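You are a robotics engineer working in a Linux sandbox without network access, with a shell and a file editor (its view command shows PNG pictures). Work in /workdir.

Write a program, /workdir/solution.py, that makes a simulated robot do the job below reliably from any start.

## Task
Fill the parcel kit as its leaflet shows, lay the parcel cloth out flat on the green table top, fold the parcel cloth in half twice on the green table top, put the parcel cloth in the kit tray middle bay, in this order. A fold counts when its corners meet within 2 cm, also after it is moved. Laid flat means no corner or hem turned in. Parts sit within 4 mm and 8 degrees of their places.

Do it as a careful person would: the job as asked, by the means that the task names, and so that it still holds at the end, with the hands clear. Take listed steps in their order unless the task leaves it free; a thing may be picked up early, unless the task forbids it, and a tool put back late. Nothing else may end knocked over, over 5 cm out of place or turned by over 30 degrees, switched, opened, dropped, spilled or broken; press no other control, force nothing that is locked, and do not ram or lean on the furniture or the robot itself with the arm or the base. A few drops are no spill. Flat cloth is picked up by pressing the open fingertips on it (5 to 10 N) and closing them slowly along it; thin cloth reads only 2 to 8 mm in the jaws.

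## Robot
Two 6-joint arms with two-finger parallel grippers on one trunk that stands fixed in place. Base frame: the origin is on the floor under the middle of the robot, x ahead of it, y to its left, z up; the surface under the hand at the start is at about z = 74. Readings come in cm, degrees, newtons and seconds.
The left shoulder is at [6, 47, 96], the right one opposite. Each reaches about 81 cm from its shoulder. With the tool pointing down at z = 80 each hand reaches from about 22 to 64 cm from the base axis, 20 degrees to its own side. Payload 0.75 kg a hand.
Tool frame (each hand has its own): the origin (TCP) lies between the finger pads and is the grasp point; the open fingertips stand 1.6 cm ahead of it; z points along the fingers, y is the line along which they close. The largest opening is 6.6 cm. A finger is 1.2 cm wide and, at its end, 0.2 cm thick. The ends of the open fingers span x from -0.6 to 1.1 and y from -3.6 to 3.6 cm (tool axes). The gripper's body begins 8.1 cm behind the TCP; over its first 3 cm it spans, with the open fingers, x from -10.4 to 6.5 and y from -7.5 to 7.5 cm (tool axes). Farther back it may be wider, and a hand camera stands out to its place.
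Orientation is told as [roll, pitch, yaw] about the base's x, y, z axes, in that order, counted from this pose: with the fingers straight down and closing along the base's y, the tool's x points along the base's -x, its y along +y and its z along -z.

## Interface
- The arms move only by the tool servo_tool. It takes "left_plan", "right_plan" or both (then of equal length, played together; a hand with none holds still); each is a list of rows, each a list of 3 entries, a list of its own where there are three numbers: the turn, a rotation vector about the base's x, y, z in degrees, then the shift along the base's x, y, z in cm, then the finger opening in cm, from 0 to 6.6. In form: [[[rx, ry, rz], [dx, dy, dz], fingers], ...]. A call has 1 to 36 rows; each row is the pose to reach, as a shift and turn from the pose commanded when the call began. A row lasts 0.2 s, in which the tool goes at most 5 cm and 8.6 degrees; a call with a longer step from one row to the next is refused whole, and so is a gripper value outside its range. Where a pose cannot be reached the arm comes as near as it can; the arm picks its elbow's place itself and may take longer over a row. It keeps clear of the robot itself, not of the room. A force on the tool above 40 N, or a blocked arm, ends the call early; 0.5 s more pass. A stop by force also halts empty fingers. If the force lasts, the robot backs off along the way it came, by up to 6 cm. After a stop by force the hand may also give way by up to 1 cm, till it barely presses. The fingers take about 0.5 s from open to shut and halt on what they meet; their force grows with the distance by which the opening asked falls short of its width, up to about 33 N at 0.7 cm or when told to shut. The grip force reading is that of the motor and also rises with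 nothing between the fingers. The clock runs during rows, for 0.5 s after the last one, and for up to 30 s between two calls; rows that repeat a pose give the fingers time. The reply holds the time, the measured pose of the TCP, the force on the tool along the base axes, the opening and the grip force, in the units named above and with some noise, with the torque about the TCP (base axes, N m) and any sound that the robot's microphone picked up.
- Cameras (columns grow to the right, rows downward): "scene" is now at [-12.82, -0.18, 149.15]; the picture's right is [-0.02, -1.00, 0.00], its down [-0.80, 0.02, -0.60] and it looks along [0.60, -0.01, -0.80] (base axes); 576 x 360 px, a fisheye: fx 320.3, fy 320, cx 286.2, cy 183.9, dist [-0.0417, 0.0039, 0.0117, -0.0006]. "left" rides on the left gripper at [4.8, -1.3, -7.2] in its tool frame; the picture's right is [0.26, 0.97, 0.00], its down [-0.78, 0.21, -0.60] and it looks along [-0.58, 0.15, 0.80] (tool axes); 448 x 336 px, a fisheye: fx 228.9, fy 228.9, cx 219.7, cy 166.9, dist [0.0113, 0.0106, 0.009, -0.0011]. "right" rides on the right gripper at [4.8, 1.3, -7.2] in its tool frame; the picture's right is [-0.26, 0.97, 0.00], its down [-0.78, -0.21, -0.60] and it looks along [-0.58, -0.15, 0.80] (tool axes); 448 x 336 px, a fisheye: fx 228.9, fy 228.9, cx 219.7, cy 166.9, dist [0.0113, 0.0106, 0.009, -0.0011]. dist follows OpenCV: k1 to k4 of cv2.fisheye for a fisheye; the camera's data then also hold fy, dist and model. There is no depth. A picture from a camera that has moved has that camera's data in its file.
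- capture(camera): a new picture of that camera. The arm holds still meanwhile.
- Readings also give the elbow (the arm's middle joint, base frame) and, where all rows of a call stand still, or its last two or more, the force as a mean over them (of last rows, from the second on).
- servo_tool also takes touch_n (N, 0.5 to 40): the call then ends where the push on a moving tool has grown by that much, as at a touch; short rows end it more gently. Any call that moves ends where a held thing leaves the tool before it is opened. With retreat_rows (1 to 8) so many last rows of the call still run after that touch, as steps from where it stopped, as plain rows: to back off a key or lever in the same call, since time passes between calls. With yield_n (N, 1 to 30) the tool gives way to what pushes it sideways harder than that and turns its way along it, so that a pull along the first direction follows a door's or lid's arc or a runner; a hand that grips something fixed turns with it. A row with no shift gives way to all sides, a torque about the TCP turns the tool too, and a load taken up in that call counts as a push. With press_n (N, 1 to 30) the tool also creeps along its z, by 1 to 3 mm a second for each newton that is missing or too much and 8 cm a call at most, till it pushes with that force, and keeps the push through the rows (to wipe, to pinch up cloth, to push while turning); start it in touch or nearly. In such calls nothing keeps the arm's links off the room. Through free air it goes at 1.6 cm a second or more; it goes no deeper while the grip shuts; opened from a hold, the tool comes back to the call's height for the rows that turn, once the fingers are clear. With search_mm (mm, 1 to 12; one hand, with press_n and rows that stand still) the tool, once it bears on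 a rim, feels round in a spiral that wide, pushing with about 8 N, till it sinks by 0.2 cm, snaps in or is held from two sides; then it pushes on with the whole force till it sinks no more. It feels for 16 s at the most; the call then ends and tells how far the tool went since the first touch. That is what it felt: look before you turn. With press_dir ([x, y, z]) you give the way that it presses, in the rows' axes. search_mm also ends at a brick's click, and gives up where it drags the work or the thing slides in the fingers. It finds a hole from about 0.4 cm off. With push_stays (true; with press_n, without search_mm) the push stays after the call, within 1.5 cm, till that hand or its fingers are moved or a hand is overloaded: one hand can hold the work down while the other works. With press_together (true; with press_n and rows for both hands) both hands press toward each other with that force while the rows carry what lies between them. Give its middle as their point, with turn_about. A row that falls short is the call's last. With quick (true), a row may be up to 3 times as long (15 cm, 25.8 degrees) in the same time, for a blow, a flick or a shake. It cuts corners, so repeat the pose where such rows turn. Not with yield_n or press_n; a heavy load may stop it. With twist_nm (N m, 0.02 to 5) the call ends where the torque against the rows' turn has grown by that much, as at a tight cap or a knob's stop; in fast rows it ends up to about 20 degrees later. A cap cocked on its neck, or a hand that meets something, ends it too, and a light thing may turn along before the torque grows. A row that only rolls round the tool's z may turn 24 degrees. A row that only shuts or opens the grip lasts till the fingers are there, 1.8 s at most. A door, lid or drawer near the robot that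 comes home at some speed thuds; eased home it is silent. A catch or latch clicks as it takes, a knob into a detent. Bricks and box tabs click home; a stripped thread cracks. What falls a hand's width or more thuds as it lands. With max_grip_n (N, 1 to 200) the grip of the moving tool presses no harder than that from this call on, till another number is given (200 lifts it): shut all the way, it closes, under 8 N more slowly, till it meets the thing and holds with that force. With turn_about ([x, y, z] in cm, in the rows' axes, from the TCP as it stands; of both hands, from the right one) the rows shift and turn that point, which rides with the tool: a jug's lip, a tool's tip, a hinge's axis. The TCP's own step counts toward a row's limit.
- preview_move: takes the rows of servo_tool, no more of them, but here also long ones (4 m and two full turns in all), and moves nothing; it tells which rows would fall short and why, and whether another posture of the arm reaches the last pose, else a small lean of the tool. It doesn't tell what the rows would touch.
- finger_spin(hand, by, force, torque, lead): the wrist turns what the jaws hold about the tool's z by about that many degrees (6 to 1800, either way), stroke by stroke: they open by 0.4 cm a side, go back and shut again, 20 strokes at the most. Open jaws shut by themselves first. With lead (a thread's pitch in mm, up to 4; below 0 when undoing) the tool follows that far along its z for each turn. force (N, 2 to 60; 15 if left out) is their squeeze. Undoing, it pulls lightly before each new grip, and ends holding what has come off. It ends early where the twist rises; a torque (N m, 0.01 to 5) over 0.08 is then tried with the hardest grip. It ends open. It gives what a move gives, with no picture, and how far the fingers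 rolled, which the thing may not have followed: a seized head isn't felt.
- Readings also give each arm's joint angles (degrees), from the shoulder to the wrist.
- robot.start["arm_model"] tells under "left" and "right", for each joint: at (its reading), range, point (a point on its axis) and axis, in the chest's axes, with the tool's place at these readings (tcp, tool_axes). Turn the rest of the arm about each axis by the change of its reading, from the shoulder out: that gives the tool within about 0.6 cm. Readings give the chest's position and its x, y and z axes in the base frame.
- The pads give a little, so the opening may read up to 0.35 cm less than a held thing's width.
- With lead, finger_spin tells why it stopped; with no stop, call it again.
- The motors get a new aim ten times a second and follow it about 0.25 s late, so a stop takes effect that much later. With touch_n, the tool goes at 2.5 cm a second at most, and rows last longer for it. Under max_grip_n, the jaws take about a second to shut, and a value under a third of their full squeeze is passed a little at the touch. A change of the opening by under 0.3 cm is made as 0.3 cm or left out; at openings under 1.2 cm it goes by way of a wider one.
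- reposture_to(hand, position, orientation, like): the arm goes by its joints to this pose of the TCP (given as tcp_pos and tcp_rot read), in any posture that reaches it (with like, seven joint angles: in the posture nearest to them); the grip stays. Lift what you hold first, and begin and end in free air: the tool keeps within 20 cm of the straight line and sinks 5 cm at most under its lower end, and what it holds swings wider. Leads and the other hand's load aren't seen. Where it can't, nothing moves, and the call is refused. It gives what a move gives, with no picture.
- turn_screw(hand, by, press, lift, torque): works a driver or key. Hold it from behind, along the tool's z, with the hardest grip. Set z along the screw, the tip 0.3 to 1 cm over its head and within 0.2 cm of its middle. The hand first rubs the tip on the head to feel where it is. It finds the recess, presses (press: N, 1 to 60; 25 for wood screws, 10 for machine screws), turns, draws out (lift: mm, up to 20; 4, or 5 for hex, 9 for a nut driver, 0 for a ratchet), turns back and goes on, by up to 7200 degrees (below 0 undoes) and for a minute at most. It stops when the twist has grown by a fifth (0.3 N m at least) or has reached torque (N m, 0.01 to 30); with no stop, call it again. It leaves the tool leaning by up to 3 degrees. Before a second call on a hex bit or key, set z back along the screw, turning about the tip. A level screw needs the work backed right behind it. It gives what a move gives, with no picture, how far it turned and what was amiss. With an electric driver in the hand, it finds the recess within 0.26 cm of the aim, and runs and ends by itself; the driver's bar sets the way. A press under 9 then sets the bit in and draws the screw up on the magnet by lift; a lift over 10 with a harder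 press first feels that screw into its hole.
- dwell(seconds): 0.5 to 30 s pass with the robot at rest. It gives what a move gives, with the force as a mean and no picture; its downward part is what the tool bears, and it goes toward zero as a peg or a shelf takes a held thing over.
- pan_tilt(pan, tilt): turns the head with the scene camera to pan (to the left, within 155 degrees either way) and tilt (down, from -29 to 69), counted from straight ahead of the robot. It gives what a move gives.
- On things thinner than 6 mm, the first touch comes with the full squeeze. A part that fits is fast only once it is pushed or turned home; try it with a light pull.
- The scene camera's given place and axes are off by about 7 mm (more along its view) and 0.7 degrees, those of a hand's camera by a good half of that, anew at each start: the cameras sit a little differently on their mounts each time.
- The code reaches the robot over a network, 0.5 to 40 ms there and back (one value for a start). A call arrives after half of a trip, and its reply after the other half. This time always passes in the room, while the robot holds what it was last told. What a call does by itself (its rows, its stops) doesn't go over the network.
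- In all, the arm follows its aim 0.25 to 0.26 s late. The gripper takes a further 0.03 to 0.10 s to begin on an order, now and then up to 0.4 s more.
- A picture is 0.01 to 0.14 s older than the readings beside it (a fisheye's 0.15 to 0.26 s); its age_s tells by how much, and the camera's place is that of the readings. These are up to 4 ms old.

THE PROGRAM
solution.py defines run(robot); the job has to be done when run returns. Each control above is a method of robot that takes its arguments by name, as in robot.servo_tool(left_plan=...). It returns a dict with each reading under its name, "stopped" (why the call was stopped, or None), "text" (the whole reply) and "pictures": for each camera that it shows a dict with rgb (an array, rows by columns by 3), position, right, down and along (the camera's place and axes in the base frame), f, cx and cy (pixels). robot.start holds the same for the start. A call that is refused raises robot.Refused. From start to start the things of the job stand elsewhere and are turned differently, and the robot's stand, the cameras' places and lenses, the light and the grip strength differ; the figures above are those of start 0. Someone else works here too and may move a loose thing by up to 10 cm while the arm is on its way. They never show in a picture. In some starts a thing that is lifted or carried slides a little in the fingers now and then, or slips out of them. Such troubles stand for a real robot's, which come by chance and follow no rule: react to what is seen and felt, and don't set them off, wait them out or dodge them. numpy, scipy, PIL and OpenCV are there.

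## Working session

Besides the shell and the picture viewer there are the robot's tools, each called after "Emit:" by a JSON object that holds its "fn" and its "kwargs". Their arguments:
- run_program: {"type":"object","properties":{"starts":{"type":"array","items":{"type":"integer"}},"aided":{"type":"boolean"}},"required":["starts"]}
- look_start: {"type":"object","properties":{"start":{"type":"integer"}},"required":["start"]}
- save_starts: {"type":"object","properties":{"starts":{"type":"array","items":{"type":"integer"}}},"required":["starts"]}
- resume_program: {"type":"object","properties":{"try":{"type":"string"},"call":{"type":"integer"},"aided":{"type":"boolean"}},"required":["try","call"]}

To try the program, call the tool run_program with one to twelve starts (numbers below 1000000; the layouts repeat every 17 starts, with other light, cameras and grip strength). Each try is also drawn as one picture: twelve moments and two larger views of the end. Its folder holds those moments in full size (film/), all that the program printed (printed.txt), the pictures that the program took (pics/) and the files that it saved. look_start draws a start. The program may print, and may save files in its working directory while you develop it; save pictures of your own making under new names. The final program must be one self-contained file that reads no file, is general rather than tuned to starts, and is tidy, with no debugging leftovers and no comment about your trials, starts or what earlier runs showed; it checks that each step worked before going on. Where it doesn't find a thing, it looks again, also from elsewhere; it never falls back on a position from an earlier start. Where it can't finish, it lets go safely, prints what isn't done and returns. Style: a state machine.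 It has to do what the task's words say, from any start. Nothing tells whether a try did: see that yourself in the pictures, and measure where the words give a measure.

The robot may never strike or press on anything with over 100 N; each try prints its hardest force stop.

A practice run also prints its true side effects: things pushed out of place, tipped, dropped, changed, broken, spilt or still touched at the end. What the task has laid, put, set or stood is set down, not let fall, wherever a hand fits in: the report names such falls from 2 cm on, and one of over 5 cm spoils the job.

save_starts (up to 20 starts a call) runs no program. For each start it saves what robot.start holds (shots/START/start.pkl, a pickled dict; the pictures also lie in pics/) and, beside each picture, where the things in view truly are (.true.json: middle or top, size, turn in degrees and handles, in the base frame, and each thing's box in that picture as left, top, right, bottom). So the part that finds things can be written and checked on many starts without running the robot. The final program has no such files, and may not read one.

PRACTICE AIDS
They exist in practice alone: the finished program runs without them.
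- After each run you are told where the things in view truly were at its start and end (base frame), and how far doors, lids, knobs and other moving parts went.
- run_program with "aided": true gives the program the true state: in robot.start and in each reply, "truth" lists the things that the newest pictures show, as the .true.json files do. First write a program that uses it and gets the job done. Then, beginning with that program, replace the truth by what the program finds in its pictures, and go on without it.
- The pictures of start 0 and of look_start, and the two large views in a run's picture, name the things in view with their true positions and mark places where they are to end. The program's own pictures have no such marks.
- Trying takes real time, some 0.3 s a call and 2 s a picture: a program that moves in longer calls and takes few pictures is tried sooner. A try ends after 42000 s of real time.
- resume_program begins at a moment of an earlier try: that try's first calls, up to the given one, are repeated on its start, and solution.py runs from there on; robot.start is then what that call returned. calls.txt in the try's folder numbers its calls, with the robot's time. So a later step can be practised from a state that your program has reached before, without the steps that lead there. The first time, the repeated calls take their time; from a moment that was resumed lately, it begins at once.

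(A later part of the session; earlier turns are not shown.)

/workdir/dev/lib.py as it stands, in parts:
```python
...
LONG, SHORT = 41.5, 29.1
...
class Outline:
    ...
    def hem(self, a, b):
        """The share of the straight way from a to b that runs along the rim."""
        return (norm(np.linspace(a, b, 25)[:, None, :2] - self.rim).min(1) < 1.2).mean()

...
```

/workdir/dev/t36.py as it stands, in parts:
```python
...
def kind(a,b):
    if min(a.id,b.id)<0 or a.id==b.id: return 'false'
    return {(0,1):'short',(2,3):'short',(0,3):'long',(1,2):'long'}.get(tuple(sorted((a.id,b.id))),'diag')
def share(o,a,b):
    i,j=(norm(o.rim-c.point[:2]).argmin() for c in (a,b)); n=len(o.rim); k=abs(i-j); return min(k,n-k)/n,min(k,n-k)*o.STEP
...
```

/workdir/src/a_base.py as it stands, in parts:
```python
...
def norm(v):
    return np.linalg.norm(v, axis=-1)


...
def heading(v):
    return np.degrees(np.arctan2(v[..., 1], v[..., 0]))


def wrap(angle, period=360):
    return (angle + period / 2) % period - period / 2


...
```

```bash
cd /workdir && cat dev/xp.py && cat dev/t36.py && cat dev/t22.py dev/fake.py
```

```text
# ---- dev: quick clear, truth-aimed fold-2 and stow experiments
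import os, time, traceback, json
def bias(job):
    A, B = [], []
    for t in job.finder.parts:
        c = [np.array(u['centre']) for u in dbg.STATE.get('truth') or [] if u['name'] == t.shape.name]
        if t.T is not None and c:
            c = min(c, key=lambda p: norm(p - t.middle))
            if norm(c - t.middle) < 2.5: A.append(c[:2]); B.append(t.middle[:2])
    if len(A) > 3:
        A, B = np.array(A), np.array(B); a, b = A - A.mean(0), B - B.mean(0)
        ang = np.degrees(np.arctan2((a[:, 0] * b[:, 1] - a[:, 1] * b[:, 0]).sum(), (a * b).sum()))
        R = turn(2, ang); dbg.BIAS[0] = pose(np.r_[B.mean(0), 0] - R @ np.r_[A.mean(0), 0], R); log('BIAS', len(A), ang, B.mean(0) - A.mean(0))
def clear(job):
    rig, f, kit = job.rig, job.finder, job.kit; L, R = rig.arms
    todo = [t for t in [f.black, f.pink] + f.parts if t.T is not None and t.middle[0] < 64 and abs(t.middle[1] - 8) < (44 if isinstance(t.shape, Block) else 36)]
    dump = {L: pose((25, 84, 92), tool(60)), R: pose((25, -92, 92), tool(-60))}
    for _ in range(14):
        jobs = {}
        for arm in (L, R):
            for t in sorted(todo, key=lambda t: norm(t.middle - arm.shoulder)):
                w = kit.picks(arm, t) if all(t is not o for o, _ in jobs.values()) else None
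                if w and all(apart(arm.balls(w[0][1], OPEN), o.balls(T, OPEN)) > 6 for o, (_, T) in jobs.items()): jobs[arm] = (t, w[0][1]); break
        if not jobs: break
        try:
            for a, (t, T) in jobs.items(): a.grip = wide(t.shape); todo.remove(t)
            rig.go_all({a: backed(T, 6) for a, (t, T) in jobs.items()})
            rig.glide({a: [T] for a, (t, T) in jobs.items()}, 2.5); rig.fingers({a: 0 for a in jobs})
            log('clear', [(t.shape.name, a.width) for a, (t, T) in jobs.items()])
            for a, (t, T) in jobs.items(): t.T = None
            rig.glide({a: [shifted(T, 17 * Z)] for a, (t, T) in jobs.items()}, 4)
            rig.go_all({a: dump[a] for a in jobs}); rig.fingers({a: OPEN for a in jobs})
        except Retry as e:
            log('RETRY', e); rig.fingers({a: OPEN for a in rig.arms}); [rig.rise(a) for a in rig.arms]
    for slot in kit.slots: slot.thing = True
    return 'inspect'
def flat2(p): return on_table(p)
def tips_at(c, name, frame=None):
    dbg.shots(c, name); C = dbg.own(); D = norm(C[:, None, :2] - C[:, :2])
    near = [(a.name[0], k, (apply(inv(a.tcp), C[k]) - PAD).round(1).tolist()) for a in c.rig.arms for k in range(4) if norm(C[k] - apply(a.tcp, PAD)) < 7]
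    log('XP', name, 'spread %.1f' % D.max(), 'rel', (C - np.r_[C[:, :2].mean(0), TABLE]).round(1).tolist(), 'tool', near); return C
def strip(c):
    "right end and left end: ids of the true tips, their innermost visible corner, the crease corner; along (to the left), across (to the crease)"
    C, quad = dbg.own(), c.outline.quad(); order = np.argsort(C[:, 1]); q = quad[np.argsort(quad[:, 1])]
    near = [e[e[:, 0].argmin()] for e in (q[:2], q[2:])]; far = [e[e[:, 0].argmax()] for e in (q[:2], q[2:])]
    along = unit(far[1] - far[0]); across = np.cross(along, Z)
    return C, (order[:2], order[2:]), near, far, along, across
def end_ears(C, ids, near, far, inward, across):
    "ears at the tips and at the crease corner of one end"
    P = on_table(C[ids]) - near
    return (Ear(near, inward, across, 0, (min((P @ inward).min() - 0.9, -0.5), np.clip((P @ across).max() + 0.8, 1, 3))),
            Ear(far, inward, -across, 0, (-0.6, 1.6)))
def pick(c, grabs, plan):
    c.approach(grabs, plan[0]); tips_at(c, 'before fold')
    c.hands.take(grabs, plan[0], dict.fromkeys(grabs, 0.07), 9); tips_at(c, 'taken'); c.finder.cloth.T = None
def to_tips(c, arms, ids, others, shift, height, spread):
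    "stops that bring the held tips over the other tips"
    C = tips_at(c, 'aim'); pad = apply(arms[0].tcp, PAD); off = (C[ids].mean(0) - pad) * (1, 1, 0)
    off = off if norm(off) < 3 else 0 * off
    goal = on_table(C[others].mean(0) + shift - off, height); log('aim', off, goal)
    return {a: [goal + k * spread + 1.5 * Z, goal + k * spread] for k, a in enumerate(arms)}
def fold_flipped(c, two):
    rig, hands = c.rig, c.hands; L, R = rig.arms; C, ids, near, far, along, across = strip(c); w = dbg.V.get('w', 5.3); k = 0 if two else 1
    u = along if two else -along; ears = end_ears(C, ids[k], near[k], far[k], u, across); total = LONG - w + 0.6; arms = [L, R][:1 + two]
    for y in (8, 5, 11, 2) if two else (0,):
        grabs = {a: e.pinch(w, 2.5) for a, e in zip(arms, ears)}
        for g in grabs.values():
            t = g.shut + u * ((y - g.shut[1]) if two else (near[0] - g.shut) @ u)
            way = [(-22.5, 22), (-18.5, 19), (-9, 13), (-3, 5.5)] if two else [(-27, 13), (-18.5, 16), (-9, 13), (-3, 5.5)]
            g.stops = np.vstack([g.shut + 3 * u + 6 * Z, t + np.array(way) @ (u, Z), t + 1.5 * Z]); g.spins = np.zeros(6)
        cost, plan = hands.plan(grabs); log('fold2 way', y, cost, plan and list(plan[0].values()))
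        if plan: break
    else: return False
    pick(c, grabs, plan); hands.carry(plan[1:-1], 1.8)
    spread = (apply(R.tcp, PAD) - apply(L.tcp, PAD)) * (1, 1, 0)
    hands.carry(hands.onward(to_tips(c, arms, ids[k], ids[1 - k], 0.4 * u, 1.5, spread)), 1.0); tips_at(c, 'landed')
    rig.fingers(dict.fromkeys(arms, 2.0), step=0.7); tips_at(c, 'opened')
    rig.glide({a: [shifted(a.tcp, 8 * Z)] for a in arms}, 1.2, free=False, cloth='held'); C = tips_at(c, 'folded')
    c.expect(on_table(C.mean(0)) - 9 * u + 7 * across, 22 * u, 15 * across); return True
def fold_laid(c):
    rig, hands = c.rig, c.hands; L, R = arms = rig.arms; C, ids, near, far, u, across = strip(c); w = dbg.V.get('w', 5.3); H = LONG - w + 0.6
    ears = end_ears(C, ids[0], near[0], far[0], u, across)
    for y, dx in itertools.product((-7, -4, -10, -1), (0, -2, 2)):
        grabs = {a: e.pinch(w, 2.5) for a, e in zip(arms, ears)}
        for g in grabs.values():
            t = g.shut + u * (y - g.shut[1]) + dx * X
            way = [(12, 24), (10, H + 4), (-5, H + 4.2), (-2, H + 0.7), (0.22 * H + 5, 0.78 * H), (LONG / 2 + 1.5, H - LONG / 2 + 0.5), (14, 12), (8, 6), (w, 1.5)]
            g.stops = np.vstack([g.shut + 3 * u + 6 * Z, t + np.array(way) @ (u, Z)]); g.spins = np.zeros(10)
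        cost, plan = hands.plan(grabs); log('fold2 way', y, dx, cost, plan and list(plan[0].values()))
        if plan: break
    else: return False
    pick(c, grabs, plan); hands.carry(plan[1:5], 2.2); rig.call('dwell', seconds=0.8); tips_at(c, 'hanging'); hands.carry(plan[5:8], 1.6); C = tips_at(c, 'tail')
    spread = (apply(R.tcp, PAD) - apply(L.tcp, PAD)) * (1, 1, 0); rel = dbg.V.get('rel', 'tip'); g = w - 0.9
    t = on_table(C[ids[1]].mean(0)) + ((0.6 if rel == 'tip' else g) * u); p = apply(L.tcp, PAD); shares = np.array([[0.7], [0.42]])
    way = t + Z + (p - t - Z) * shares - 0.1 * np.sin(np.pi * shares) * ((p - t) @ u) * u + 0.8 * across
    hands.carry(hands.onward({a: way + k * spread for k, a in enumerate(arms)}), 1.6)
    stops = to_tips(c, arms, ids[0], ids[1], (0.6 if rel == 'tip' else g) * u, 0.8, spread)
    if rel == 'tip':
        hands.carry(hands.onward(stops), 1.0); tips_at(c, 'landed'); rig.fingers(dict.fromkeys(arms, 2.0), step=0.7); tips_at(c, 'opened')
    else:
        lands = {}
        for a, s in stops.items():
            G = lands[a] = Grab(on_table(s[1]), heading(u), w, heel=rel); G.draw = w / 2 * G.heel @ u; G.point = on_table(G.point - G.draw)
        plan = hands.onward(dict.fromkeys(arms, ()), lands) or hands.onward(stops)[1:]
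        hands.carry([{a: shifted(T, up * Z) for a, T in plan[0].items()} for up in (2.4, 1.0)], 1.0); tips_at(c, 'landed')
        hands.stroke({a: shifted(T, 0.4 * Z) for a, T in plan[0].items()}, {a: -lands[a].draw for a in arms}, dict.fromkeys(arms, w), 4); tips_at(c, 'opened')
    rig.glide({a: [shifted(a.tcp, 8 * Z)] for a in arms}, 1.2, free=False, cloth='held'); C = tips_at(c, 'folded')
    c.expect(on_table(C.mean(0)) + 10 * u + 7 * across, 22 * u, 15 * across); return True
def fold_crease(c):
    C, ids, near, far, u, across = strip(c); ends = np.array([np.mean(near, 0), np.mean(far, 0)]); m = ends.mean(0)
    c.crease_ways = lambda: [(e, on_table((m[0] + dx, y)), -Y) for y in (-10, -7) for dx in (0, -2) for e in (ends, ends[::-1])]
    c.fold(); tips_at(c, 'folded'); ok = c.folds == 2; c.folds = 1; return ok
def fold2(job):
    c = job.cloth; how = dbg.V['fold2']
    ok = {'two': lambda: fold_flipped(c, True), 'one': lambda: False, 'crease': lambda: fold_crease(c), 'laid': lambda: fold_laid(c)}[how]()
    if not ok: log('XP one hand'); ok = fold_flipped(c, False)
    c.folds = 2
    return 'inspect' if ok else 'finish'
def stow(job):
    c = job.cloth; rig, hands, finder, arm = c.rig, c.hands, c.finder, c.rig.right; quad = c.outline.quad(); C = on_table(dbg.own())
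    k = norm(quad - np.median(C, 0)).argmin(); corner, middle = quad[k], quad.mean(0)
    across, along = unit(np.array(sorted((quad[k - 1] - corner, quad[k - 3] - corner), key=norm))); P = np.stack([(C - corner) @ along, (C - corner) @ across], 1); options = []
    for number, sense in itertools.product(range(3), (1, -1)):
        angle = (dbg.V['stow'], 45, 0)[number]; d = np.array([1, 1]) / 2 ** .5; e = d * (1, -1)
        m = {0: (min(P[:, 0].min() - .9, -.5), np.clip(P[:, 1].max() + .7, 1, 3)), 90: (np.clip(P[:, 0].max() + .7, 1, 4), min(P[:, 1].min() - .9, -.5)), 45: min((P @ d).min() - .9, .3) * d + (P @ e).mean() * e}[angle]
        ear = Ear(corner, along, across, angle, m); grab = ear.pinch(OPEN, 6)
        swivel = wrap(heading(sense * finder.tray.T[:, 0]) - heading(along)); R, away = turn(2, swivel), unit(middle - grab.shut)
        hang = ((quad - grab.shut) @ away).max(); twist = wrap(heading(away) - grab.closing)
        end = apply(finder.tray.T, (TRAY.FLOOR + 0.2) * Z) + R @ (ear.at(2.5) - middle); way = trailing(end, R @ away, hang, 3)
        high = [on_table(p, hang + 14) for p in (middle, (middle + way[0]) / 2, way[0])]
        grab.stops = np.array([grab.shut + 5 * away + 8 * Z, grab.shut + 7 * away + (hang + 5) * Z, *high, *way, end + 0.5 * Z])
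        grab.spins = swivel * np.r_[0, 0, 0.2, 0.6, np.ones(len(way) + 2)] + twist * np.r_[0.4, np.ones(6), 0.8, 0.6, 0.6, 0.3, 0.1, 0]
        cost, plan = hands.plan({arm: grab}); log('stow way', angle, sense, cost); options.append((cost + 8 * number + abs(swivel) / 180, plan, {arm: grab}, angle))
        if number == 0 and sense == -1 and min(o[0] for o in options) < 8: break
    _, plan, grabs, angle = min(options, key=lambda entry: entry[0])
    if not plan: log('XP no stow plan'); return 'finish'
    log('XP stow', angle, P.round(1).tolist(), [plan[0][arm], plan[-1][arm]]); c.approach(grabs, plan[0]); tips_at(c, 'before stow')
    hands.take(grabs, plan[0], {arm: 0.07}, 11); tips_at(c, 'taken'); finder.cloth.T = None
    hands.carry(plan[1:7], 2.4); tips_at(c, 'hanging'); hands.carry(plan[7:], 1.5); tips_at(c, 'landed')
    rig.fingers({arm: 2.2}, step=0.7); tips_at(c, 'opened'); rig.glide({arm: [shifted(arm.tcp, 10 * Z)]}, 1.2, free=False, cloth='held'); tips_at(c, 'stowed')
    return 'check'
def inspect(job):
    c = job.cloth; folds = c.folds; n = c.inspect(); C = dbg.own()
    if folds: return ('fold2', 'stow')[folds - 1]
    d = norm(C - np.roll(C, -1, 0)); o = dbg.tc()['lies_open']; good = o >= 0.955 and d[::2].min() > 27.8 and d[1::2].min() > 39.3
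    log('XP flat?', c.rounds, 'seen', n, 'true', good, o, d)
    return 'fold' if (good and c.rounds) or (c.rounds >= 3 and o > 0.92) else 'finish' if c.rounds >= 5 else 'spread'
def drive(robot, variant, cap=80):
    if (again := dbg.resumed(robot, globals())): job, state = again
    else: job, state = Job(robot), 'wake'
    t0 = time.time(); dbg.V.update({'shots': 1, 'keep': 1, 'go on': 1, 'true behind': 1}); dbg.V.update(variant); log('VARIANT', dbg.V)
    def wrap_state(name, f):
        def g(job):
            if time.time() - t0 > 60 * cap and name not in ('finish', 'check') or name == dbg.V.get('stop'): log('TIME UP'); dbg.status('end'); return 'done'
            try:
                n = f(job); log('did', name, 'min', (time.time() - t0) / 60)
                if name == 'survey': bias(job); n = 'clear'
                return n
            except Retry:
                if name in ('fold2', 'stow', 'check'): log('XP failed', traceback.format_exc()[-200:]); return 'done'
                raise
            except Exception as e:
                log('EXCEPTION', traceback.format_exc()); return 'done'
        return g
    Job.STATES = {k: wrap_state(k, f) for k, f in (Job.STATES | {'clear': clear, 'fold2': fold2, 'stow': stow, 'inspect': inspect, 'finish': lambda job: 'done'} | EXTRA).items()}
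    Job.PATIENCE = {'kit': 20, 'cloth': 30}; job.run(state); log('REAL MIN', (time.time() - t0) / 60, 'cpu', time.process_time())
EXTRA = {}
# pair statistics on the gathered states
import sys,pickle; sys.path.insert(0,'/workdir/dev')
import dbg; dbg.QUIET[0]=True
from lib import *
S=pickle.load(open('/tmp/states.pkl','rb'))
for s in S:
    o=Outline.__new__(Outline); o.__dict__.update(s['outline']); o.chart=Chart.__new__(Chart); o.chart.__dict__.update(s['outline']['chart']); s['o']=o
    s['corners']=o.corners()[:7]
    for c in s['corners']:
        d=norm(s['C'][:,:2]-c.point[:2]); c.id=int(d.argmin()) if d.min()<2.5 else -1; c.d=d.min(); c.k=int(d.argmin())
def kind(a,b):
    if min(a.id,b.id)<0 or a.id==b.id: return 'false'
    return {(0,1):'short',(2,3):'short',(0,3):'long',(1,2):'long'}.get(tuple(sorted((a.id,b.id))),'diag')
def share(o,a,b):
    i,j=(norm(o.rim-c.point[:2]).argmin() for c in (a,b)); n=len(o.rim); k=abs(i-j); return min(k,n-k)/n,min(k,n-k)*o.STEP
if __name__=='__main__':
    for s in S:
        if s['k']==0:
            print(s['run'][1:3],s['run'][9:],'open',s['open'],'m',s['o'].middle[:2].round(),' '.join('%d:c%d(%.1f)'%(100*c.score,c.k,c.d) for c in s['corners'][:5]),'span',s['span'],'->',next((t['open'] for t in S if t['run']==s['run'] and t['k']==1),None))
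    rows={}
    for s in S:
        for a,b in itertools.combinations(s['corners'],2):
            if kind(a,b)!='false':
                line=b.point-a.point
                rows.setdefault((kind(a,b),s['open']>.55),[]).append((*share(s['o'],a,b),norm(line),max(abs(wrap(a.inward-heading(line))),abs(wrap(b.inward-heading(-line)))),min(abs(wrap(a.inward-heading(line))),abs(wrap(b.inward-heading(-line)))),abs(wrap(a.inward-b.inward))))
    for k,v in sorted(rows.items()): print(k,len(v)); print(np.percentile(v,[5,25,50,75,95],axis=0).round(2).T.tolist())
# the cloth states on the kinematic stand-in with a drawn cloth
import sys,time,os; sys.path.insert(0,'/workdir/dev')
import fake,dbg,lib; from lib import *
G=vars(lib); dbg.ECHO[0]=False; dbg.QUIET[0]=True; L=[]
lib.log=lambda *a: L.append(a)
dbg.V.update(eval(os.environ.get('V','{}')))
if dbg.V.get('single'): Cloth.BACKS=(X,Y)
def tilts(Ts): return [round(float(np.degrees(np.arccos(-T[2,2])))) for T in Ts or []]
def rect(m,a,b): return np.array([m+s*a/2+t*b/2 for s,t in ((1,1),(1,-1),(-1,-1),(-1,1))])
def step(job,st):
    t0,r0=time.process_time(),job.rig.robot.t
    try: n=job.STATES[st](job)
    except Retry as e: n='RETRY '+str(e)
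    return '%s>%s %.0fcpu %.0fs'%(st,n,time.process_time()-t0,job.rig.robot.t-r0)
for s in eval(sys.argv[1]):
    job=fake.make(G,s); R=job.rig.robot; c=job.cloth; print('==',s,'front',job.finder.front,'board %.1f wall %.1f'%(c.board,c.wall),flush=True)
    c.hands.stretch=lambda p:[37,25,41.5][s%3] if 'spans' in sys.argv else 36.8
    c.left_behind=lambda *a: False
    near=np.clip(c.board-SHORT-4.4,job.finder.front+1.3,max(22,job.finder.front+1.3))
    if 'heap' in sys.argv:
        t=next(t for t in R.truth if t['name']=='parcel cloth'); P=np.array(t['corners']+t['own_corners'])[:,:2]; R.poly=cv2.convexHull(np.float32(P))[:,0]
        step(job,'inspect'); print(step(job,'spread'),[(dbg.fmt(a[1:7]),tilts(a[7])) for a in L if a[0]=='lay']); L.clear()
    if 'again' in sys.argv:
        R.poly=rect(on_table((near+SHORT/2,9.3)),X*SHORT,Y*LONG); c.expect(R.poly.mean(0),X*SHORT,Y*LONG); c.tail=X; c.lengthwise=90
        step(job,'inspect'); print(step(job,'spread'),[(dbg.fmt(a[1:7]),tilts(a[7])) for a in L if a[0]=='lay']); L.clear()
    if 'fold' in sys.argv:
        Rz=turn(2,float(s%5-2)*1.5)
        R.poly=rect(on_table((near+SHORT/2,float(os.environ.get('YC',9.3)))),Rz@X*SHORT,Rz@Y*LONG); c.expect(R.poly.mean(0),X*SHORT,Y*LONG)
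        cl=c.near_tail
        def close(tail,*a):
            l,w=c.SIZES[c.folds]; B=c.BACKS[c.folds]; R.poly=rect(tail.mean(0)+(l/4+.8)*B,l/2*B,w*np.cross(Z,B)); return cl(tail,*a)
        c.near_tail=close
        for k in (1,2):
            step(job,'inspect'); r=step(job,'fold')
            print(' ',r,[(a[1],a[2].round(1).tolist(),[round(float(T[0,3])) for T in a[3][0]]) for a in L if a[0]=='fold plan'],[round(float(a[4]),1) for a in L if a[0]=='fold way'][:8],'tilts',[tilts(p) for a in L if a[0]=='fold plan' for p in a[3][:1]],[tilts(a[2]) for a in L if a[0]=='close'],[int(a[3] is not None) for a in L if a[0]=='corner'],[(a[1],tilts(a[2])) for a in L if a[0]=='wipe']); L.clear()
            if c.folds!=k: break
        else:
            step(job,'inspect'); print(' ',step(job,'stow'),[round(float(a[3]),1) for a in L if a[0]=='stow way'],[tilts(a[4]) for a in L if a[0]=='stow'],step(job,'check')[:12]); L.clear()
# kinematic stand-in for the robot, to catch coding errors
import sys,pickle,json; sys.path.insert(0,'/workdir/dev')
import dbg; dbg.ECHO[0]=True
import numpy as np
def make(G,s,filled=True):
    import t11
    for k in ('Rig','Finder','Kit','View','LEAFLET','Heap','Chart'): setattr(t11,k,G[k])
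    rig,f,kit=t11.build(s); start=rig.robot.start
    truth=json.load(open(f'/workdir/shots/{s}/pics/000_scene.true.json'))['things']
    from scipy.spatial.transform import Rotation as Ro
    class Fake:
        class Refused(Exception): pass
        def __init__(s): s.start=start; s.T={a.name:a.park.copy() for a in rig.arms}; s.w={a.name:6.6 for a in rig.arms}; s.t=0
        def reply(s,**k):
            r=dict(time=s.t,stopped=None,text='',truth=truth,**k)
            for n,T in s.T.items():
                r[n+'_tcp_pos']=T[:3,3].tolist(); r[n+'_tcp_rot']=Ro.from_matrix(T[:3,:3]@G['DOWN']).as_euler('xyz',True).tolist(); r[n+'_gripper_width']=max(s.w[n],.45); r[n+'_contact_force']=[0,0,0]
            return r
        def servo_tool(s,left_plan=None,right_plan=None,**o):
            for n,p in (('left',left_plan),('right',right_plan)):
                if p:
                    assert len(p)<=36
                    a=np.array([[0]*6]+[r[0]+r[1] for r in p]); d=np.diff(a,axis=0); assert G['norm'](d[:,3:]).max()<5.01 and G['norm'](d[:,:3]).max()<8.7
                    s.T[n]=G['pose'](s.T[n][:3,3]+p[-1][1],G['rot'](p[-1][0])@s.T[n][:3,:3]); s.w[n]=p[-1][2]
            s.t+=.5+.2*len(left_plan or right_plan); return s.reply()
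        def capture(s,camera):
            p=dict(start['pictures'][camera])
            if getattr(s,'poly',None) is not None:
                import cv2
                h,w=p['rgb'].shape[:2]; a=getattr(rig,camera,None); F=a.tcp@a.mount if a else G['camera_pose'](p)
                uv=np.stack(np.meshgrid(np.arange(w),np.arange(h)),-1).reshape(-1,1,2).astype(np.float64)
                d=cv2.fisheye.undistortPoints(uv,np.array([[p['f'],0,p['cx']],[0,p['fy'],p['cy']],[0,0,1]]),np.array(p['dist'],float))[:,0]
                d=np.c_[d,np.ones(len(d))]@F[:3,:3].T; P=F[:3,3]+d*((74.15-F[2,3])/np.minimum(d[:,2],-1e-3))[:,None]
                m=np.zeros((2000,2000),np.uint8); cv2.fillPoly(m,[np.int32((np.array(s.poly)[:,:2]+(0,100))*10)],1)
                c=np.clip(np.int32((P[:,:2]+(0,100))*10),0,1999); ins=m[c[:,1],c[:,0]].reshape(h,w,1)
                p['rgb']=np.uint8(np.where(ins,(215,205,180),(85,125,95)))
                if a:
                    v=G['View'](p,F); [v.hide(G['apply'](a.tcp,x)) for x in G['finger_points'](a.width,(1.6,-5,-7))]; p['rgb'][v.hidden>0]=(40,40,36)
            return s.reply(pictures={camera:p})
        def pan_tilt(s,**k): return s.reply()
        def dwell(s,**k): return s.reply()
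    rig.robot=Fake()
    for a in rig.arms: a.command=a.park.copy(); a.trail[:]=0; a.learn=lambda m:None
    job=G['Job'].__new__(G['Job']); job.__init__(rig.robot); job.rig,job.finder,job.kit=rig,f,kit; job.cloth=G['Cloth'](rig,f); f.front=max(17.9,f.tray.T[0,3]-17); f.overview=lambda: None; f.follow=lambda *a: None; rig.robot.truth=truth
    for a in rig.arms+[None]: rig.picture(a)
    while kit.slot and filled:
        sl=kit.slot; t=next(t for t in rig.things if t.shape is not None and getattr(t.shape,'name','')==sl.shape.name and not t.placed); t.T,t.placed,sl.thing=sl.T,True,t
    return job
if __name__=='__main__':
    G={'__name__':'x'}; exec(compile(open('/workdir/solution.py').read(),'/workdir/solution.py','exec'),G)
    for s in eval(sys.argv[1]):
        job=make(G,s); print('==',s,job.STATES[sys.argv[2] if len(sys.argv)>2 else 'finish'](job))
```

```bash
cd /workdir && ls -la /tmp/states.pkl && cat dev/t35.py && cat dev/xl.sh && bash dev/xl.sh 3 | cut -c1-260
```

```text
-rw-r--r-- 1 agent agent 449326159 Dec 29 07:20 /tmp/states.pkl
# gather the spread states of earlier runs: outline, memory, truth
import sys,re; sys.path.insert(0,'/workdir/dev')
from ck import *
import os
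out=[]
for d in sorted(glob.glob('/workdir/runs/01[4-7]_start*')):
    run=os.path.basename(d); L=open(d+'/log.txt').read().splitlines(); k=0
    for i,l in enumerate(L):
        m=re.match(r'\[\d+ \d+\] STATE (spread|fold|fetch) CHECKPOINT (\d+)',l)
        if not m or m[1]=='fetch': continue
        dbg.BIAS[0]=np.eye(4)
        try: job=load(run,int(m[2]))
        except Exception as e: print(run,m[2],repr(e)[:80]); continue
        c=job.cloth; C=dbg.own()
        if C is None or getattr(c,'folds',0) or getattr(c,'stage',0)>1 or c.outline is None: continue
        span=next((float(x.split()[3]) for x in L[i+1:i+60] if '] lay ' in x),None)
        out.append(dict(run=run,n=int(m[2]),state=m[1],k=k,C=C,open=dbg.tc()['lies_open'],outline=c.outline,tail=getattr(c,'tail',None),lengthwise=getattr(c,'lengthwise',None),opposite=getattr(c,'opposite',None),span=span)); k+=1
for o in out:
    u=o['outline']; o['outline']=dict(u.__dict__,chart=u.chart.__dict__)
pickle.dump(out,open('/tmp/states.pkl','wb')); print(len(out))
for o in out:
    C=o['C']; s=norm(C-np.roll(C,-1,0))
    if o['open']>.88 and s.min()>25: print(o['run'][1:3],o['run'][9:],o['k'],'cw' if np.cross(C[1]-C[0],C[2]-C[1])[2]<0 else 'CCW',o['open'],end=' | ')
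#!/bin/bash
# the experiment lines of the newest n runs
for d in $(ls -d /workdir/runs/* | tail -${1:-1}); do echo "== $(basename $d)"; grep -E "VARIANT|XP|stopped|lifted|stroked|EXCEP|Error|REAL|shape|RETRY" $d/log.txt | sed -E "s/'shots.*behind': 1, //" | cut -c1-330; done
== 018_start71
[241 488] VARIANT {'fold2': 'flip', 'w': 4.6, 'heel': 1.2, 'wipe': 6.0, 'stow': 'end'}
[250 504] stroked (([-0.02 -0.05  0.06] [  4.2 -12.1   2.3] 0.31) ([ 0.22 -0.09  0.01] [-6.4 -8.6  8.1] 1.02))
[251 506] lifted 0 ((left 4.60 0.31) (right 4.60 0.99))
[253 506] XP taken spread 38.3 (3d 38.5) rel ((-0.30 -18.80 2.40) (-0.40 -19.00 3.60) (0.80 19.30 0.20) (-0.20 18.60 0.40)) mean [27.68 12.06] tool ((l 0 (1.30 0.20 -0.80)) (l 1 (0.90 -0.00 -2.00)))
[256 512] XP aim spread 6.2 (3d 8.9) rel ((-0.40 -2.90 5.70) (-0.40 -2.70 6.80) (0.90 3.20 0.20) (-0.10 2.40 0.40)) mean [27.35  8.34] tool ((l 0 (1.30 0.20 -0.90)) (l 1 (0.90 0.30 -1.90)))
[259 514] XP landed spread 4.2 (3d 5.1) rel ((-0.10 -1.60 1.90) (-0.00 -1.80 3.10) (0.70 2.20 0.10) (-0.50 1.30 0.10)) mean [27.81  9.58] tool ((l 0 (1.30 0.10 -0.80)) (l 1 (0.90 0.20 -1.90)) (l 2 (1.20 3.30 2.20)) (l 3 (2.30 2.40 1.60)))
[263 519] XP folded spread 1.4 (3d 2.4) rel ((-0.10 -0.20 2.40) (-0.10 0.30 1.90) (0.60 0.40 0.20) (-0.50 -0.40 0.20)) mean [27.77 11.28] tool ()
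[268 531] stroked (([-0.12  0.09  0.03] [ 3.9 -8.7 -1.7] 6.59))
[271 533] XP wiped spread 1.4 (3d 1.5) rel ((-0.10 0.20 1.40) (-0.10 0.20 1.20) (0.70 0.30 0.10) (-0.40 -0.70 0.20)) mean [27.65 11.73] tool ()
[275 539] shape [15.85 21.14 15.75 20.44] area 1.07 1.09 depths -0.09 0.28 tips (0.35 0.53 0.47 0.80) sure 1.00
[275 539] XP stow end (P(35.45 -3.96 75.79|x -178.9|z -0.001 0.070 -0.998) P(23.66 -47.73 92.25|x -90.9|z -0.397 -0.041 -0.917) P(40.22 -47.90 77.25|x -90.9|z -0.397 -0.041 -0.917)) tray P(33.68 -48.13 77.00|x -0.6|z 0.000 0.000 1.000)
[281 552] stroked (([ 0.33 -0.24 -0.01] [-2.8 -7.4 10.9] 0.39))
[282 554] lifted 0 ((right 5.50 0.36))
[284 554] XP s-taken spread 1.5 (3d 1.5) rel ((-0.10 0.10 1.30) (-0.10 0.20 1.10) (0.70 0.40 0.10) (-0.40 -0.70 0.20)) mean [27.65 11.33] tool ()
[289 564] XP s-hanging spread 6.3 (3d 7.1) rel ((-1.30 -2.30 3.80) (-1.10 -1.00 2.70) (1.30 -0.20 3.10) (1.20 3.50 0.50)) mean [ 20.19 -53.6 ] tool ()
[292 568] XP s-landed spread 6.0 (3d 6.1) rel ((0.70 -2.20 1.50) (0.10 -1.40 1.50) (0.00 -0.20 0.50) (-0.90 3.70 0.60)) mean [ 23.01 -53.77] tool ()
[296 574] XP stowed spread 6.0 (3d 6.1) rel ((0.70 -2.20 1.50) (0.10 -1.40 1.50) (0.00 -0.20 0.50) (-0.90 3.70 0.60)) mean [ 23.01 -53.77] tool ()
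[296 574] REAL MIN 15.32 cpu 4.77
== 019_start71
[241 488] VARIANT {'fold2': 'flip', 'w': 4.6, 'heel': 1.2, 'y': 5, 'wipe': 6.0, 'stow': 'tips', 'swipe': 5.5}
[250 505] stroked (([ 0.03 -0.2   0.05] [  2.7 -12.7   3.6] 0.29) ([ 0.17 -0.1   0.  ] [-5.8 -9.7  7.5] 0.97))
[251 506] lifted 0 ((left 4.60 0.29) (right 4.60 0.60))
[253 506] XP taken spread 38.2 (3d 38.3) rel ((-0.40 -18.80 1.70) (-0.30 -18.90 3.00) (0.80 19.30 0.20) (-0.20 18.50 0.40)) mean [27.68 12.06] tool ((l 0 (1.60 0.10 -0.70)) (l 1 (1.00 0.00 -1.80)))
[256 512] XP aim spread 5.9 (3d 8.6) rel ((-0.70 -2.70 5.40) (-0.50 -2.40 6.70) (1.10 3.00 0.20) (0.10 2.20 0.40)) mean [27.49  5.06] tool ((l 0 (1.60 0.10 -0.60)) (l 1 (1.00 0.10 -1.80)))
[259 514] XP landed spread 4.1 (3d 4.5) rel ((-0.40 -1.90 1.40) (-0.20 -1.60 2.70) (0.80 2.10 0.30) (-0.20 1.30 0.10)) mean [28.   6.5] tool ((l 0 (1.60 0.00 -0.60)) (l 1 (1.00 -0.00 -1.80)) (l 2 (0.60 4.20 -0.40)) (l 3 (1.60 3.50 -0.20)))
[263 519] XP folded spread 2.1 (3d 2.9) rel ((-0.40 -0.80 2.30) (-0.30 0.30 1.70) (1.00 0.70 0.20) (-0.30 -0.10 0.20)) mean [28.02  8.08] tool ()
[268 531] stroked (([-0.05 -0.29 -0.  ] [ 3.5 -8.4  0.7] 6.59))
[271 534] XP wiped spread 1.6 (3d 2.0) rel ((-0.40 -0.10 1.30) (-0.40 0.10 1.10) (1.00 0.60 0.10) (-0.20 -0.50 0.20)) mean [27.97  8.45] tool ()
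[276 539] shape [16.13 21.   15.19 21.25] area 1.08 1.10 depths -0.57 0.25 tips (0.52 0.68 1.31 0.65) sure 1.00
[276 539] XP tips in ear ((0.60 -0.30) (0.50 -0.20) (1.00 1.20) (1.10 -0.40))
[276 539] XP stow (P(30.85 5.76 76.00|x -140.1|z 0.257 0.120 -0.959) P(23.05 -55.90 97.95|x 125.1|z 0.000 0.000 -1.000) P(41.06 -43.23 77.28|x 127.1|z -0.401 -0.303 -0.864)) tray P(33.68 -48.13 77.00|x -0.6|z 0.000 0.000 1.000)
[283 556] stroked (([-0.47  0.15 -0.02] [ 1.9 10.2  3.8] 0.43))
[284 557] lifted 0 ((right 4.80 0.42))
[286 557] XP s-taken spread 1.5 (3d 3.2) rel ((-0.60 -0.40 5.80) (0.50 0.50 4.80) (0.70 0.40 2.90) (-0.60 -0.50 3.10)) mean [30.1   6.11] tool ((r 0 (0.20 0.10 -3.60)) (r 1 (-0.80 0.30 -2.30)) (r 2 (-0.40 0.20 -0.40)) (r 3 (1.00 0.20 -1.10)))
[290 566] XP s-hanging spread 1.4 (3d 3.4) rel ((-0.70 0.20 39.20) (0.30 -0.50 38.10) (0.60 -0.40 36.10) (-0.20 0.70 36.60)) mean [ 21.33 -56.61] tool ((r 0 (0.70 0.10 -3.60)) (r 1 (-0.30 0.20 -2.30)) (r 2 (-0.30 0.20 -0.30)) (r 3 (1.00 0.20 -0.90)))
[293 573] XP s-landed spread 2.1 (3d 3.5) rel ((0.60 0.90 4.90) (0.60 -0.40 3.80) (-0.40 -0.90 2.10) (-0.80 0.40 2.50)) mean [ 41.12 -42.75] tool ((r 0 (0.60 0.30 -3.70)) (r 1 (-0.50 0.20 -2.40)) (r 2 (-0.30 0.10 -0.30)) (r 3 (1.00 0.20 -0.90)))
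[297 578] XP stowed spread 2.0 (3d 3.1) rel ((-0.30 0.90 3.60) (0.30 0.50 2.80) (0.80 -0.80 1.60) (-0.90 -0.50 0.90)) mean [ 42.56 -41.19] tool ()
[301 589] stroked (([-0.1  -0.25 -0.13] [-6.5 -2.8  7.1] 6.06))
[304 591] XP s-wiped spread 2.2 (3d 3.2) rel ((0.00 0.80 3.10) (0.40 0.30 2.50) (0.90 -0.50 0.90) (-1.30 -0.50 0.50)) mean [ 44.8  -39.41] tool ()
[304 591] REAL MIN 16.98 cpu 4.21
== 020_start71
[241 488] VARIANT {'fold2': 'flip', 'w': 4.6, 'heel': 1.2, 'y': 3, 'extra': 1.2, 'wipe': 5.0, 'stow': 'across', 'pat': 1.8}
[250 504] stroked (([ 0.   -0.01  0.05] [  4.4 -12.2   2.2] 0.31) ([ 0.2  -0.07  0.01] [-6.3 -8.5  8.1] 0.95))
[251 506] lifted 0 ((left 4.60 0.31) (right 4.60 0.94))
[253 506] XP taken spread 38.3 (3d 38.5) rel ((-0.30 -18.90 2.50) (-0.30 -19.00 3.70) (0.80 19.30 0.20) (-0.20 18.60 0.40)) mean [27.71 12.13] tool ((l 0 (1.40 0.10 -0.90)) (l 1 (0.90 0.00 -2.00)))
[256 512] XP aim spread 6.9 (3d 9.2) rel ((-0.30 -3.30 5.80) (-0.20 -2.80 6.90) (0.70 3.50 0.20) (-0.20 2.70 0.40)) mean [27.43  3.86] tool ((l 0 (1.30 0.10 -0.80)) (l 1 (0.90 0.30 -2.00)))
[259 515] XP landed spread 4.0 (3d 4.2) rel ((-0.20 -1.90 1.80) (-0.10 -1.40 2.80) (0.60 2.00 0.40) (-0.30 1.20 0.10)) mean [27.75  5.81] tool ((l 0 (1.30 0.10 -0.90)) (l 1 (0.90 0.30 -1.90)) (l 2 (0.70 4.20 -0.40)) (l 3 (1.70 3.50 -0.20)))
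[263 519] XP folded spread 1.8 (3d 2.6) rel ((-0.20 -0.70 2.10) (-0.30 0.30 1.40) (0.90 0.70 0.20) (-0.30 -0.20 0.20)) mean [27.69  7.26] tool ()
[268 531] stroked (([-0.07 -0.15  0.02] [ 3.9 -8.6 -1.2] 6.59))
[271 533] XP wiped spread 1.6 (3d 1.7) rel ((-0.20 0.10 1.20) (-0.40 -0.00 1.00) (0.90 0.50 0.10) (-0.30 -0.50 0.10)) mean [27.57  8.06] tool ()
[276 538] shape [16.23 20.91 15.48 21.09] area 1.08 1.10 depths -0.57 0.39 tips (0.46 0.65 1.34 0.65) sure 1.00
[276 538] XP tips from pinch ((-3.40 -0.00) (-3.40 -0.20) (-2.90 1.00) (-3.00 -0.50))
[276 538] XP stow (P(29.66 5.85 75.67|x 134.5|z -0.097 0.099 -0.990) P(22.40 -55.91 98.74|x 43.6|z -0.054 0.201 -0.978) P(40.77 -43.56 76.70|x 44.1|z 0.000 0.000 -1.000)) tray P(33.68 -48.13 77.00|x -0.6|z 0.000 0.000 1.000)
[283 560] stroked (([-0.12  0.1   0.14] [-0.8 -1.4 11.7] 0.57))
[284 561] lifted 0 ((right 6.40 0.56))
[286 561] XP s-taken spread 1.2 (3d 2.1) rel ((-0.50 0.30 4.40) (0.00 -0.10 4.00) (0.50 -0.20 3.40) (-0.00 0.00 2.40)) mean [27.52  7.93] tool ((r 0 (3.20 -0.20 -2.00)) (r 1 (2.50 -0.00 -1.70)) (r 2 (2.00 0.30 -1.20)) (r 3 (2.40 -0.00 -0.10)))
[290 570] XP s-hanging spread 7.1 (3d 26.7) rel ((1.00 -1.30 37.90) (0.40 -1.80 37.50) (0.30 -1.90 36.80) (-1.80 4.90 12.10)) mean [ 22.42 -53.14] tool ((r 0 (3.20 -0.20 -2.10)) (r 1 (2.40 -0.20 -1.70)) (r 2 (2.20 -0.00 -1.10)))
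[293 577] XP s-landed spread 14.5 (3d 14.7) rel ((3.40 2.20 3.10) (2.90 1.60 2.70) (2.80 1.40 2.10) (-9.00 -5.30 0.50)) mean [ 39.62 -43.24] tool ((r 0 (3.20 -0.20 -2.10)) (r 1 (2.40 -0.10 -1.70)) (r 2 (2.20 -0.10 -1.10)))
[297 592] XP stowed spread 15.6 (3d 15.6) rel ((3.60 2.70 1.60) (3.70 1.00 0.50) (2.90 1.10 0.60) (-10.10 -4.80 0.50)) mean [ 40.71 -43.72] tool ()
[303 603] XP patted spread 15.6 (3d 15.6) rel ((3.60 2.40 0.50) (3.80 1.30 0.50) (2.60 1.20 0.50) (-10.10 -5.00 0.50)) mean [ 40.74 -43.55] tool ()
[303 603] REAL MIN 16.34 cpu 4.35
```

```bash
cd /workdir && cat > dev/t37.py <<'EOF'
# pair rules on the gathered states
import sys; sys.path.insert(0,'/workdir/dev')
from t36 import *
from collections import Counter
def logistic(x): return 1/(1+np.exp(-x))
rows=[]
for s in S:
    o=s['o']
    s['pairs']=[]
    for a,b in itertools.combinations(s['corners'],2):
        line=b.point-a.point
        if 17<norm(line)<LONG+2.5:
            sh,arc=share(o,a,b); offs=[abs(wrap(a.inward-heading(line))),abs(wrap(b.inward-heading(-line)))]
            f=dict(kind=kind(a,b),share=sh,arc=arc,line=norm(line),off=max(offs),off2=min(offs),ang=abs(wrap(a.inward-b.inward)),sa=a.score,sb=b.score,area=o.area/LONG/SHORT,hem=o.hem(a.point,b.point),head=heading(line),a=a,b=b)
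            s['pairs'].append(f); rows.append(f)
from scipy.optimize import minimize
def fit(rows,feats,target):
    Xm=np.array([[1]+[f(r) for f in feats] for r in rows]); y=np.array([target(r) for r in rows],float); m=Xm.mean(0); m[0]=0; sd=Xm.std(0); sd[0]=1; Zm=(Xm-m)/sd
    r=minimize(lambda w:np.logaddexp(0,-(2*y-1)*(Zm@w)).sum()+.3*(w[1:]**2).sum(),np.zeros(Xm.shape[1])); w=r.x/sd; w[0]-=(w*m).sum(); p=logistic(Xm@w)
    print(len(y),y.mean().round(2),'w',w.round(3),'err',((p>.5)!=y).mean().round(3),'loss',round(r.fun/len(y),3)); return w
T=[r for r in rows if r['kind']!='false']
g=lambda k:(lambda r:r[k])
for fs in (['share'],['off'],['ang'],['share','off'],['share','ang'],['share','off','line'],['share','off','arc'],['arc','ang']):
    print('diag',fs,end=' '); fit(T,[g(k) for k in fs],lambda r:r['kind']=='diag')
A=[r for r in T if r['kind']!='diag']
for fs in (['arc'],['line'],['share'],['arc','area'],['line','area'],['line','area','ang'],['arc','area','ang'],['share','ang'],['line','ang']):
    print('long',fs,end=' '); fit(A,[g(k) for k in fs],lambda r:r['kind']=='long')
for lo,hi in ((0,.45),(.45,.7),(.7,.85),(.85,2)):
    for k in ('long','short','diag'):
        v=[(r['line'],r['arc'],r['share']*100,r['ang'],r['off']) for r in T if lo<=r['area']<hi and r['kind']==k]
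        if v: print(lo,k,len(v),np.percentile(v,[10,50,90],axis=0).round().T.astype(int).tolist())
EOF
python3 dev/t37.py
```

```text
diag ['share'] 431 0.2 w [-10.77  27.38] err 0.058 loss 0.229
diag ['off'] 431 0.2 w [ 1.29 -0.07] err 0.151 loss 0.415
diag ['ang'] 431 0.2 w [-6.37  0.04] err 0.116 loss 0.349
diag ['share', 'off'] 431 0.2 w [-12.62  30.28   0.02] err 0.053 loss 0.226
diag ['share', 'ang'] 431 0.2 w [-10.78  28.11  -0.  ] err 0.058 loss 0.229
diag ['share', 'off', 'line'] 431 0.2 w [-9.65 36.29  0.02 -0.16] err 0.039 loss 0.19
diag ['share', 'off', 'arc'] 431 0.2 w [-12.28  39.3    0.02  -0.09] err 0.035 loss 0.212
diag ['arc', 'ang'] 431 0.2 w [-8.88  0.09  0.04] err 0.09 loss 0.317
long ['arc'] 344 0.5 w [-8.48  0.26] err 0.116 loss 0.442
long ['line'] 344 0.5 w [-6.62  0.22] err 0.122 loss 0.5
long ['share'] 344 0.5 w [-10.08  38.4 ] err 0.163 loss 0.429
long ['arc', 'area'] 344 0.5 w [-8.62  0.37 -4.69] err 0.163 loss 0.375
long ['line', 'area'] 344 0.5 w [-6.77  0.37 -6.1 ] err 0.183 loss 0.398
long ['line', 'area', 'ang'] 344 0.5 w [-4.67  0.52 -9.01 -0.05] err 0.096 loss 0.294
long ['arc', 'area', 'ang'] 344 0.5 w [-7.12  0.54 -7.43 -0.06] err 0.073 loss 0.26
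long ['share', 'ang'] 344 0.5 w [-9.97 60.24 -0.06] err 0.108 loss 0.297
long ['line', 'ang'] 344 0.5 w [-5.32  0.29 -0.04] err 0.154 loss 0.447
0 long 38 [[18, 22, 37], [22, 25, 41], [25, 28, 34], [33, 75, 142], [43, 68, 95]]
0 short 33 [[22, 24, 27], [25, 28, 31], [22, 31, 34], [73, 136, 162], [12, 26, 59]]
0 diag 44 [[20, 25, 29], [35, 39, 46], [40, 45, 49], [129, 164, 178], [15, 29, 43]]
0.45 long 40 [[26, 37, 40], [29, 44, 51], [25, 36, 40], [76, 99, 139], [37, 47, 63]]
0.45 short 46 [[21, 26, 29], [23, 28, 31], [18, 23, 27], [49, 87, 120], [40, 50, 75]]
0.45 diag 27 [[20, 35, 41], [24, 50, 58], [19, 43, 48], [29, 126, 175], [6, 38, 88]]
0.7 long 23 [[30, 36, 41], [31, 39, 44], [26, 30, 33], [78, 98, 123], [36, 45, 64]]
0.7 short 20 [[24, 29, 29], [26, 30, 31], [19, 23, 25], [76, 88, 106], [44, 52, 57]]
0.7 diag 15 [[40, 41, 43], [57, 60, 64], [44, 48, 50], [143, 170, 176], [3, 11, 34]]
0.85 long 71 [[38, 40, 41], [39, 42, 44], [28, 29, 31], [75, 86, 100], [41, 49, 57]]
0.85 short 73 [[26, 29, 30], [28, 30, 31], [19, 21, 22], [79, 95, 104], [41, 44, 57]]
0.85 diag 1 [[43, 43, 43], [74, 74, 74], [48, 48, 48], [150, 150, 150], [43, 43, 43]]
```

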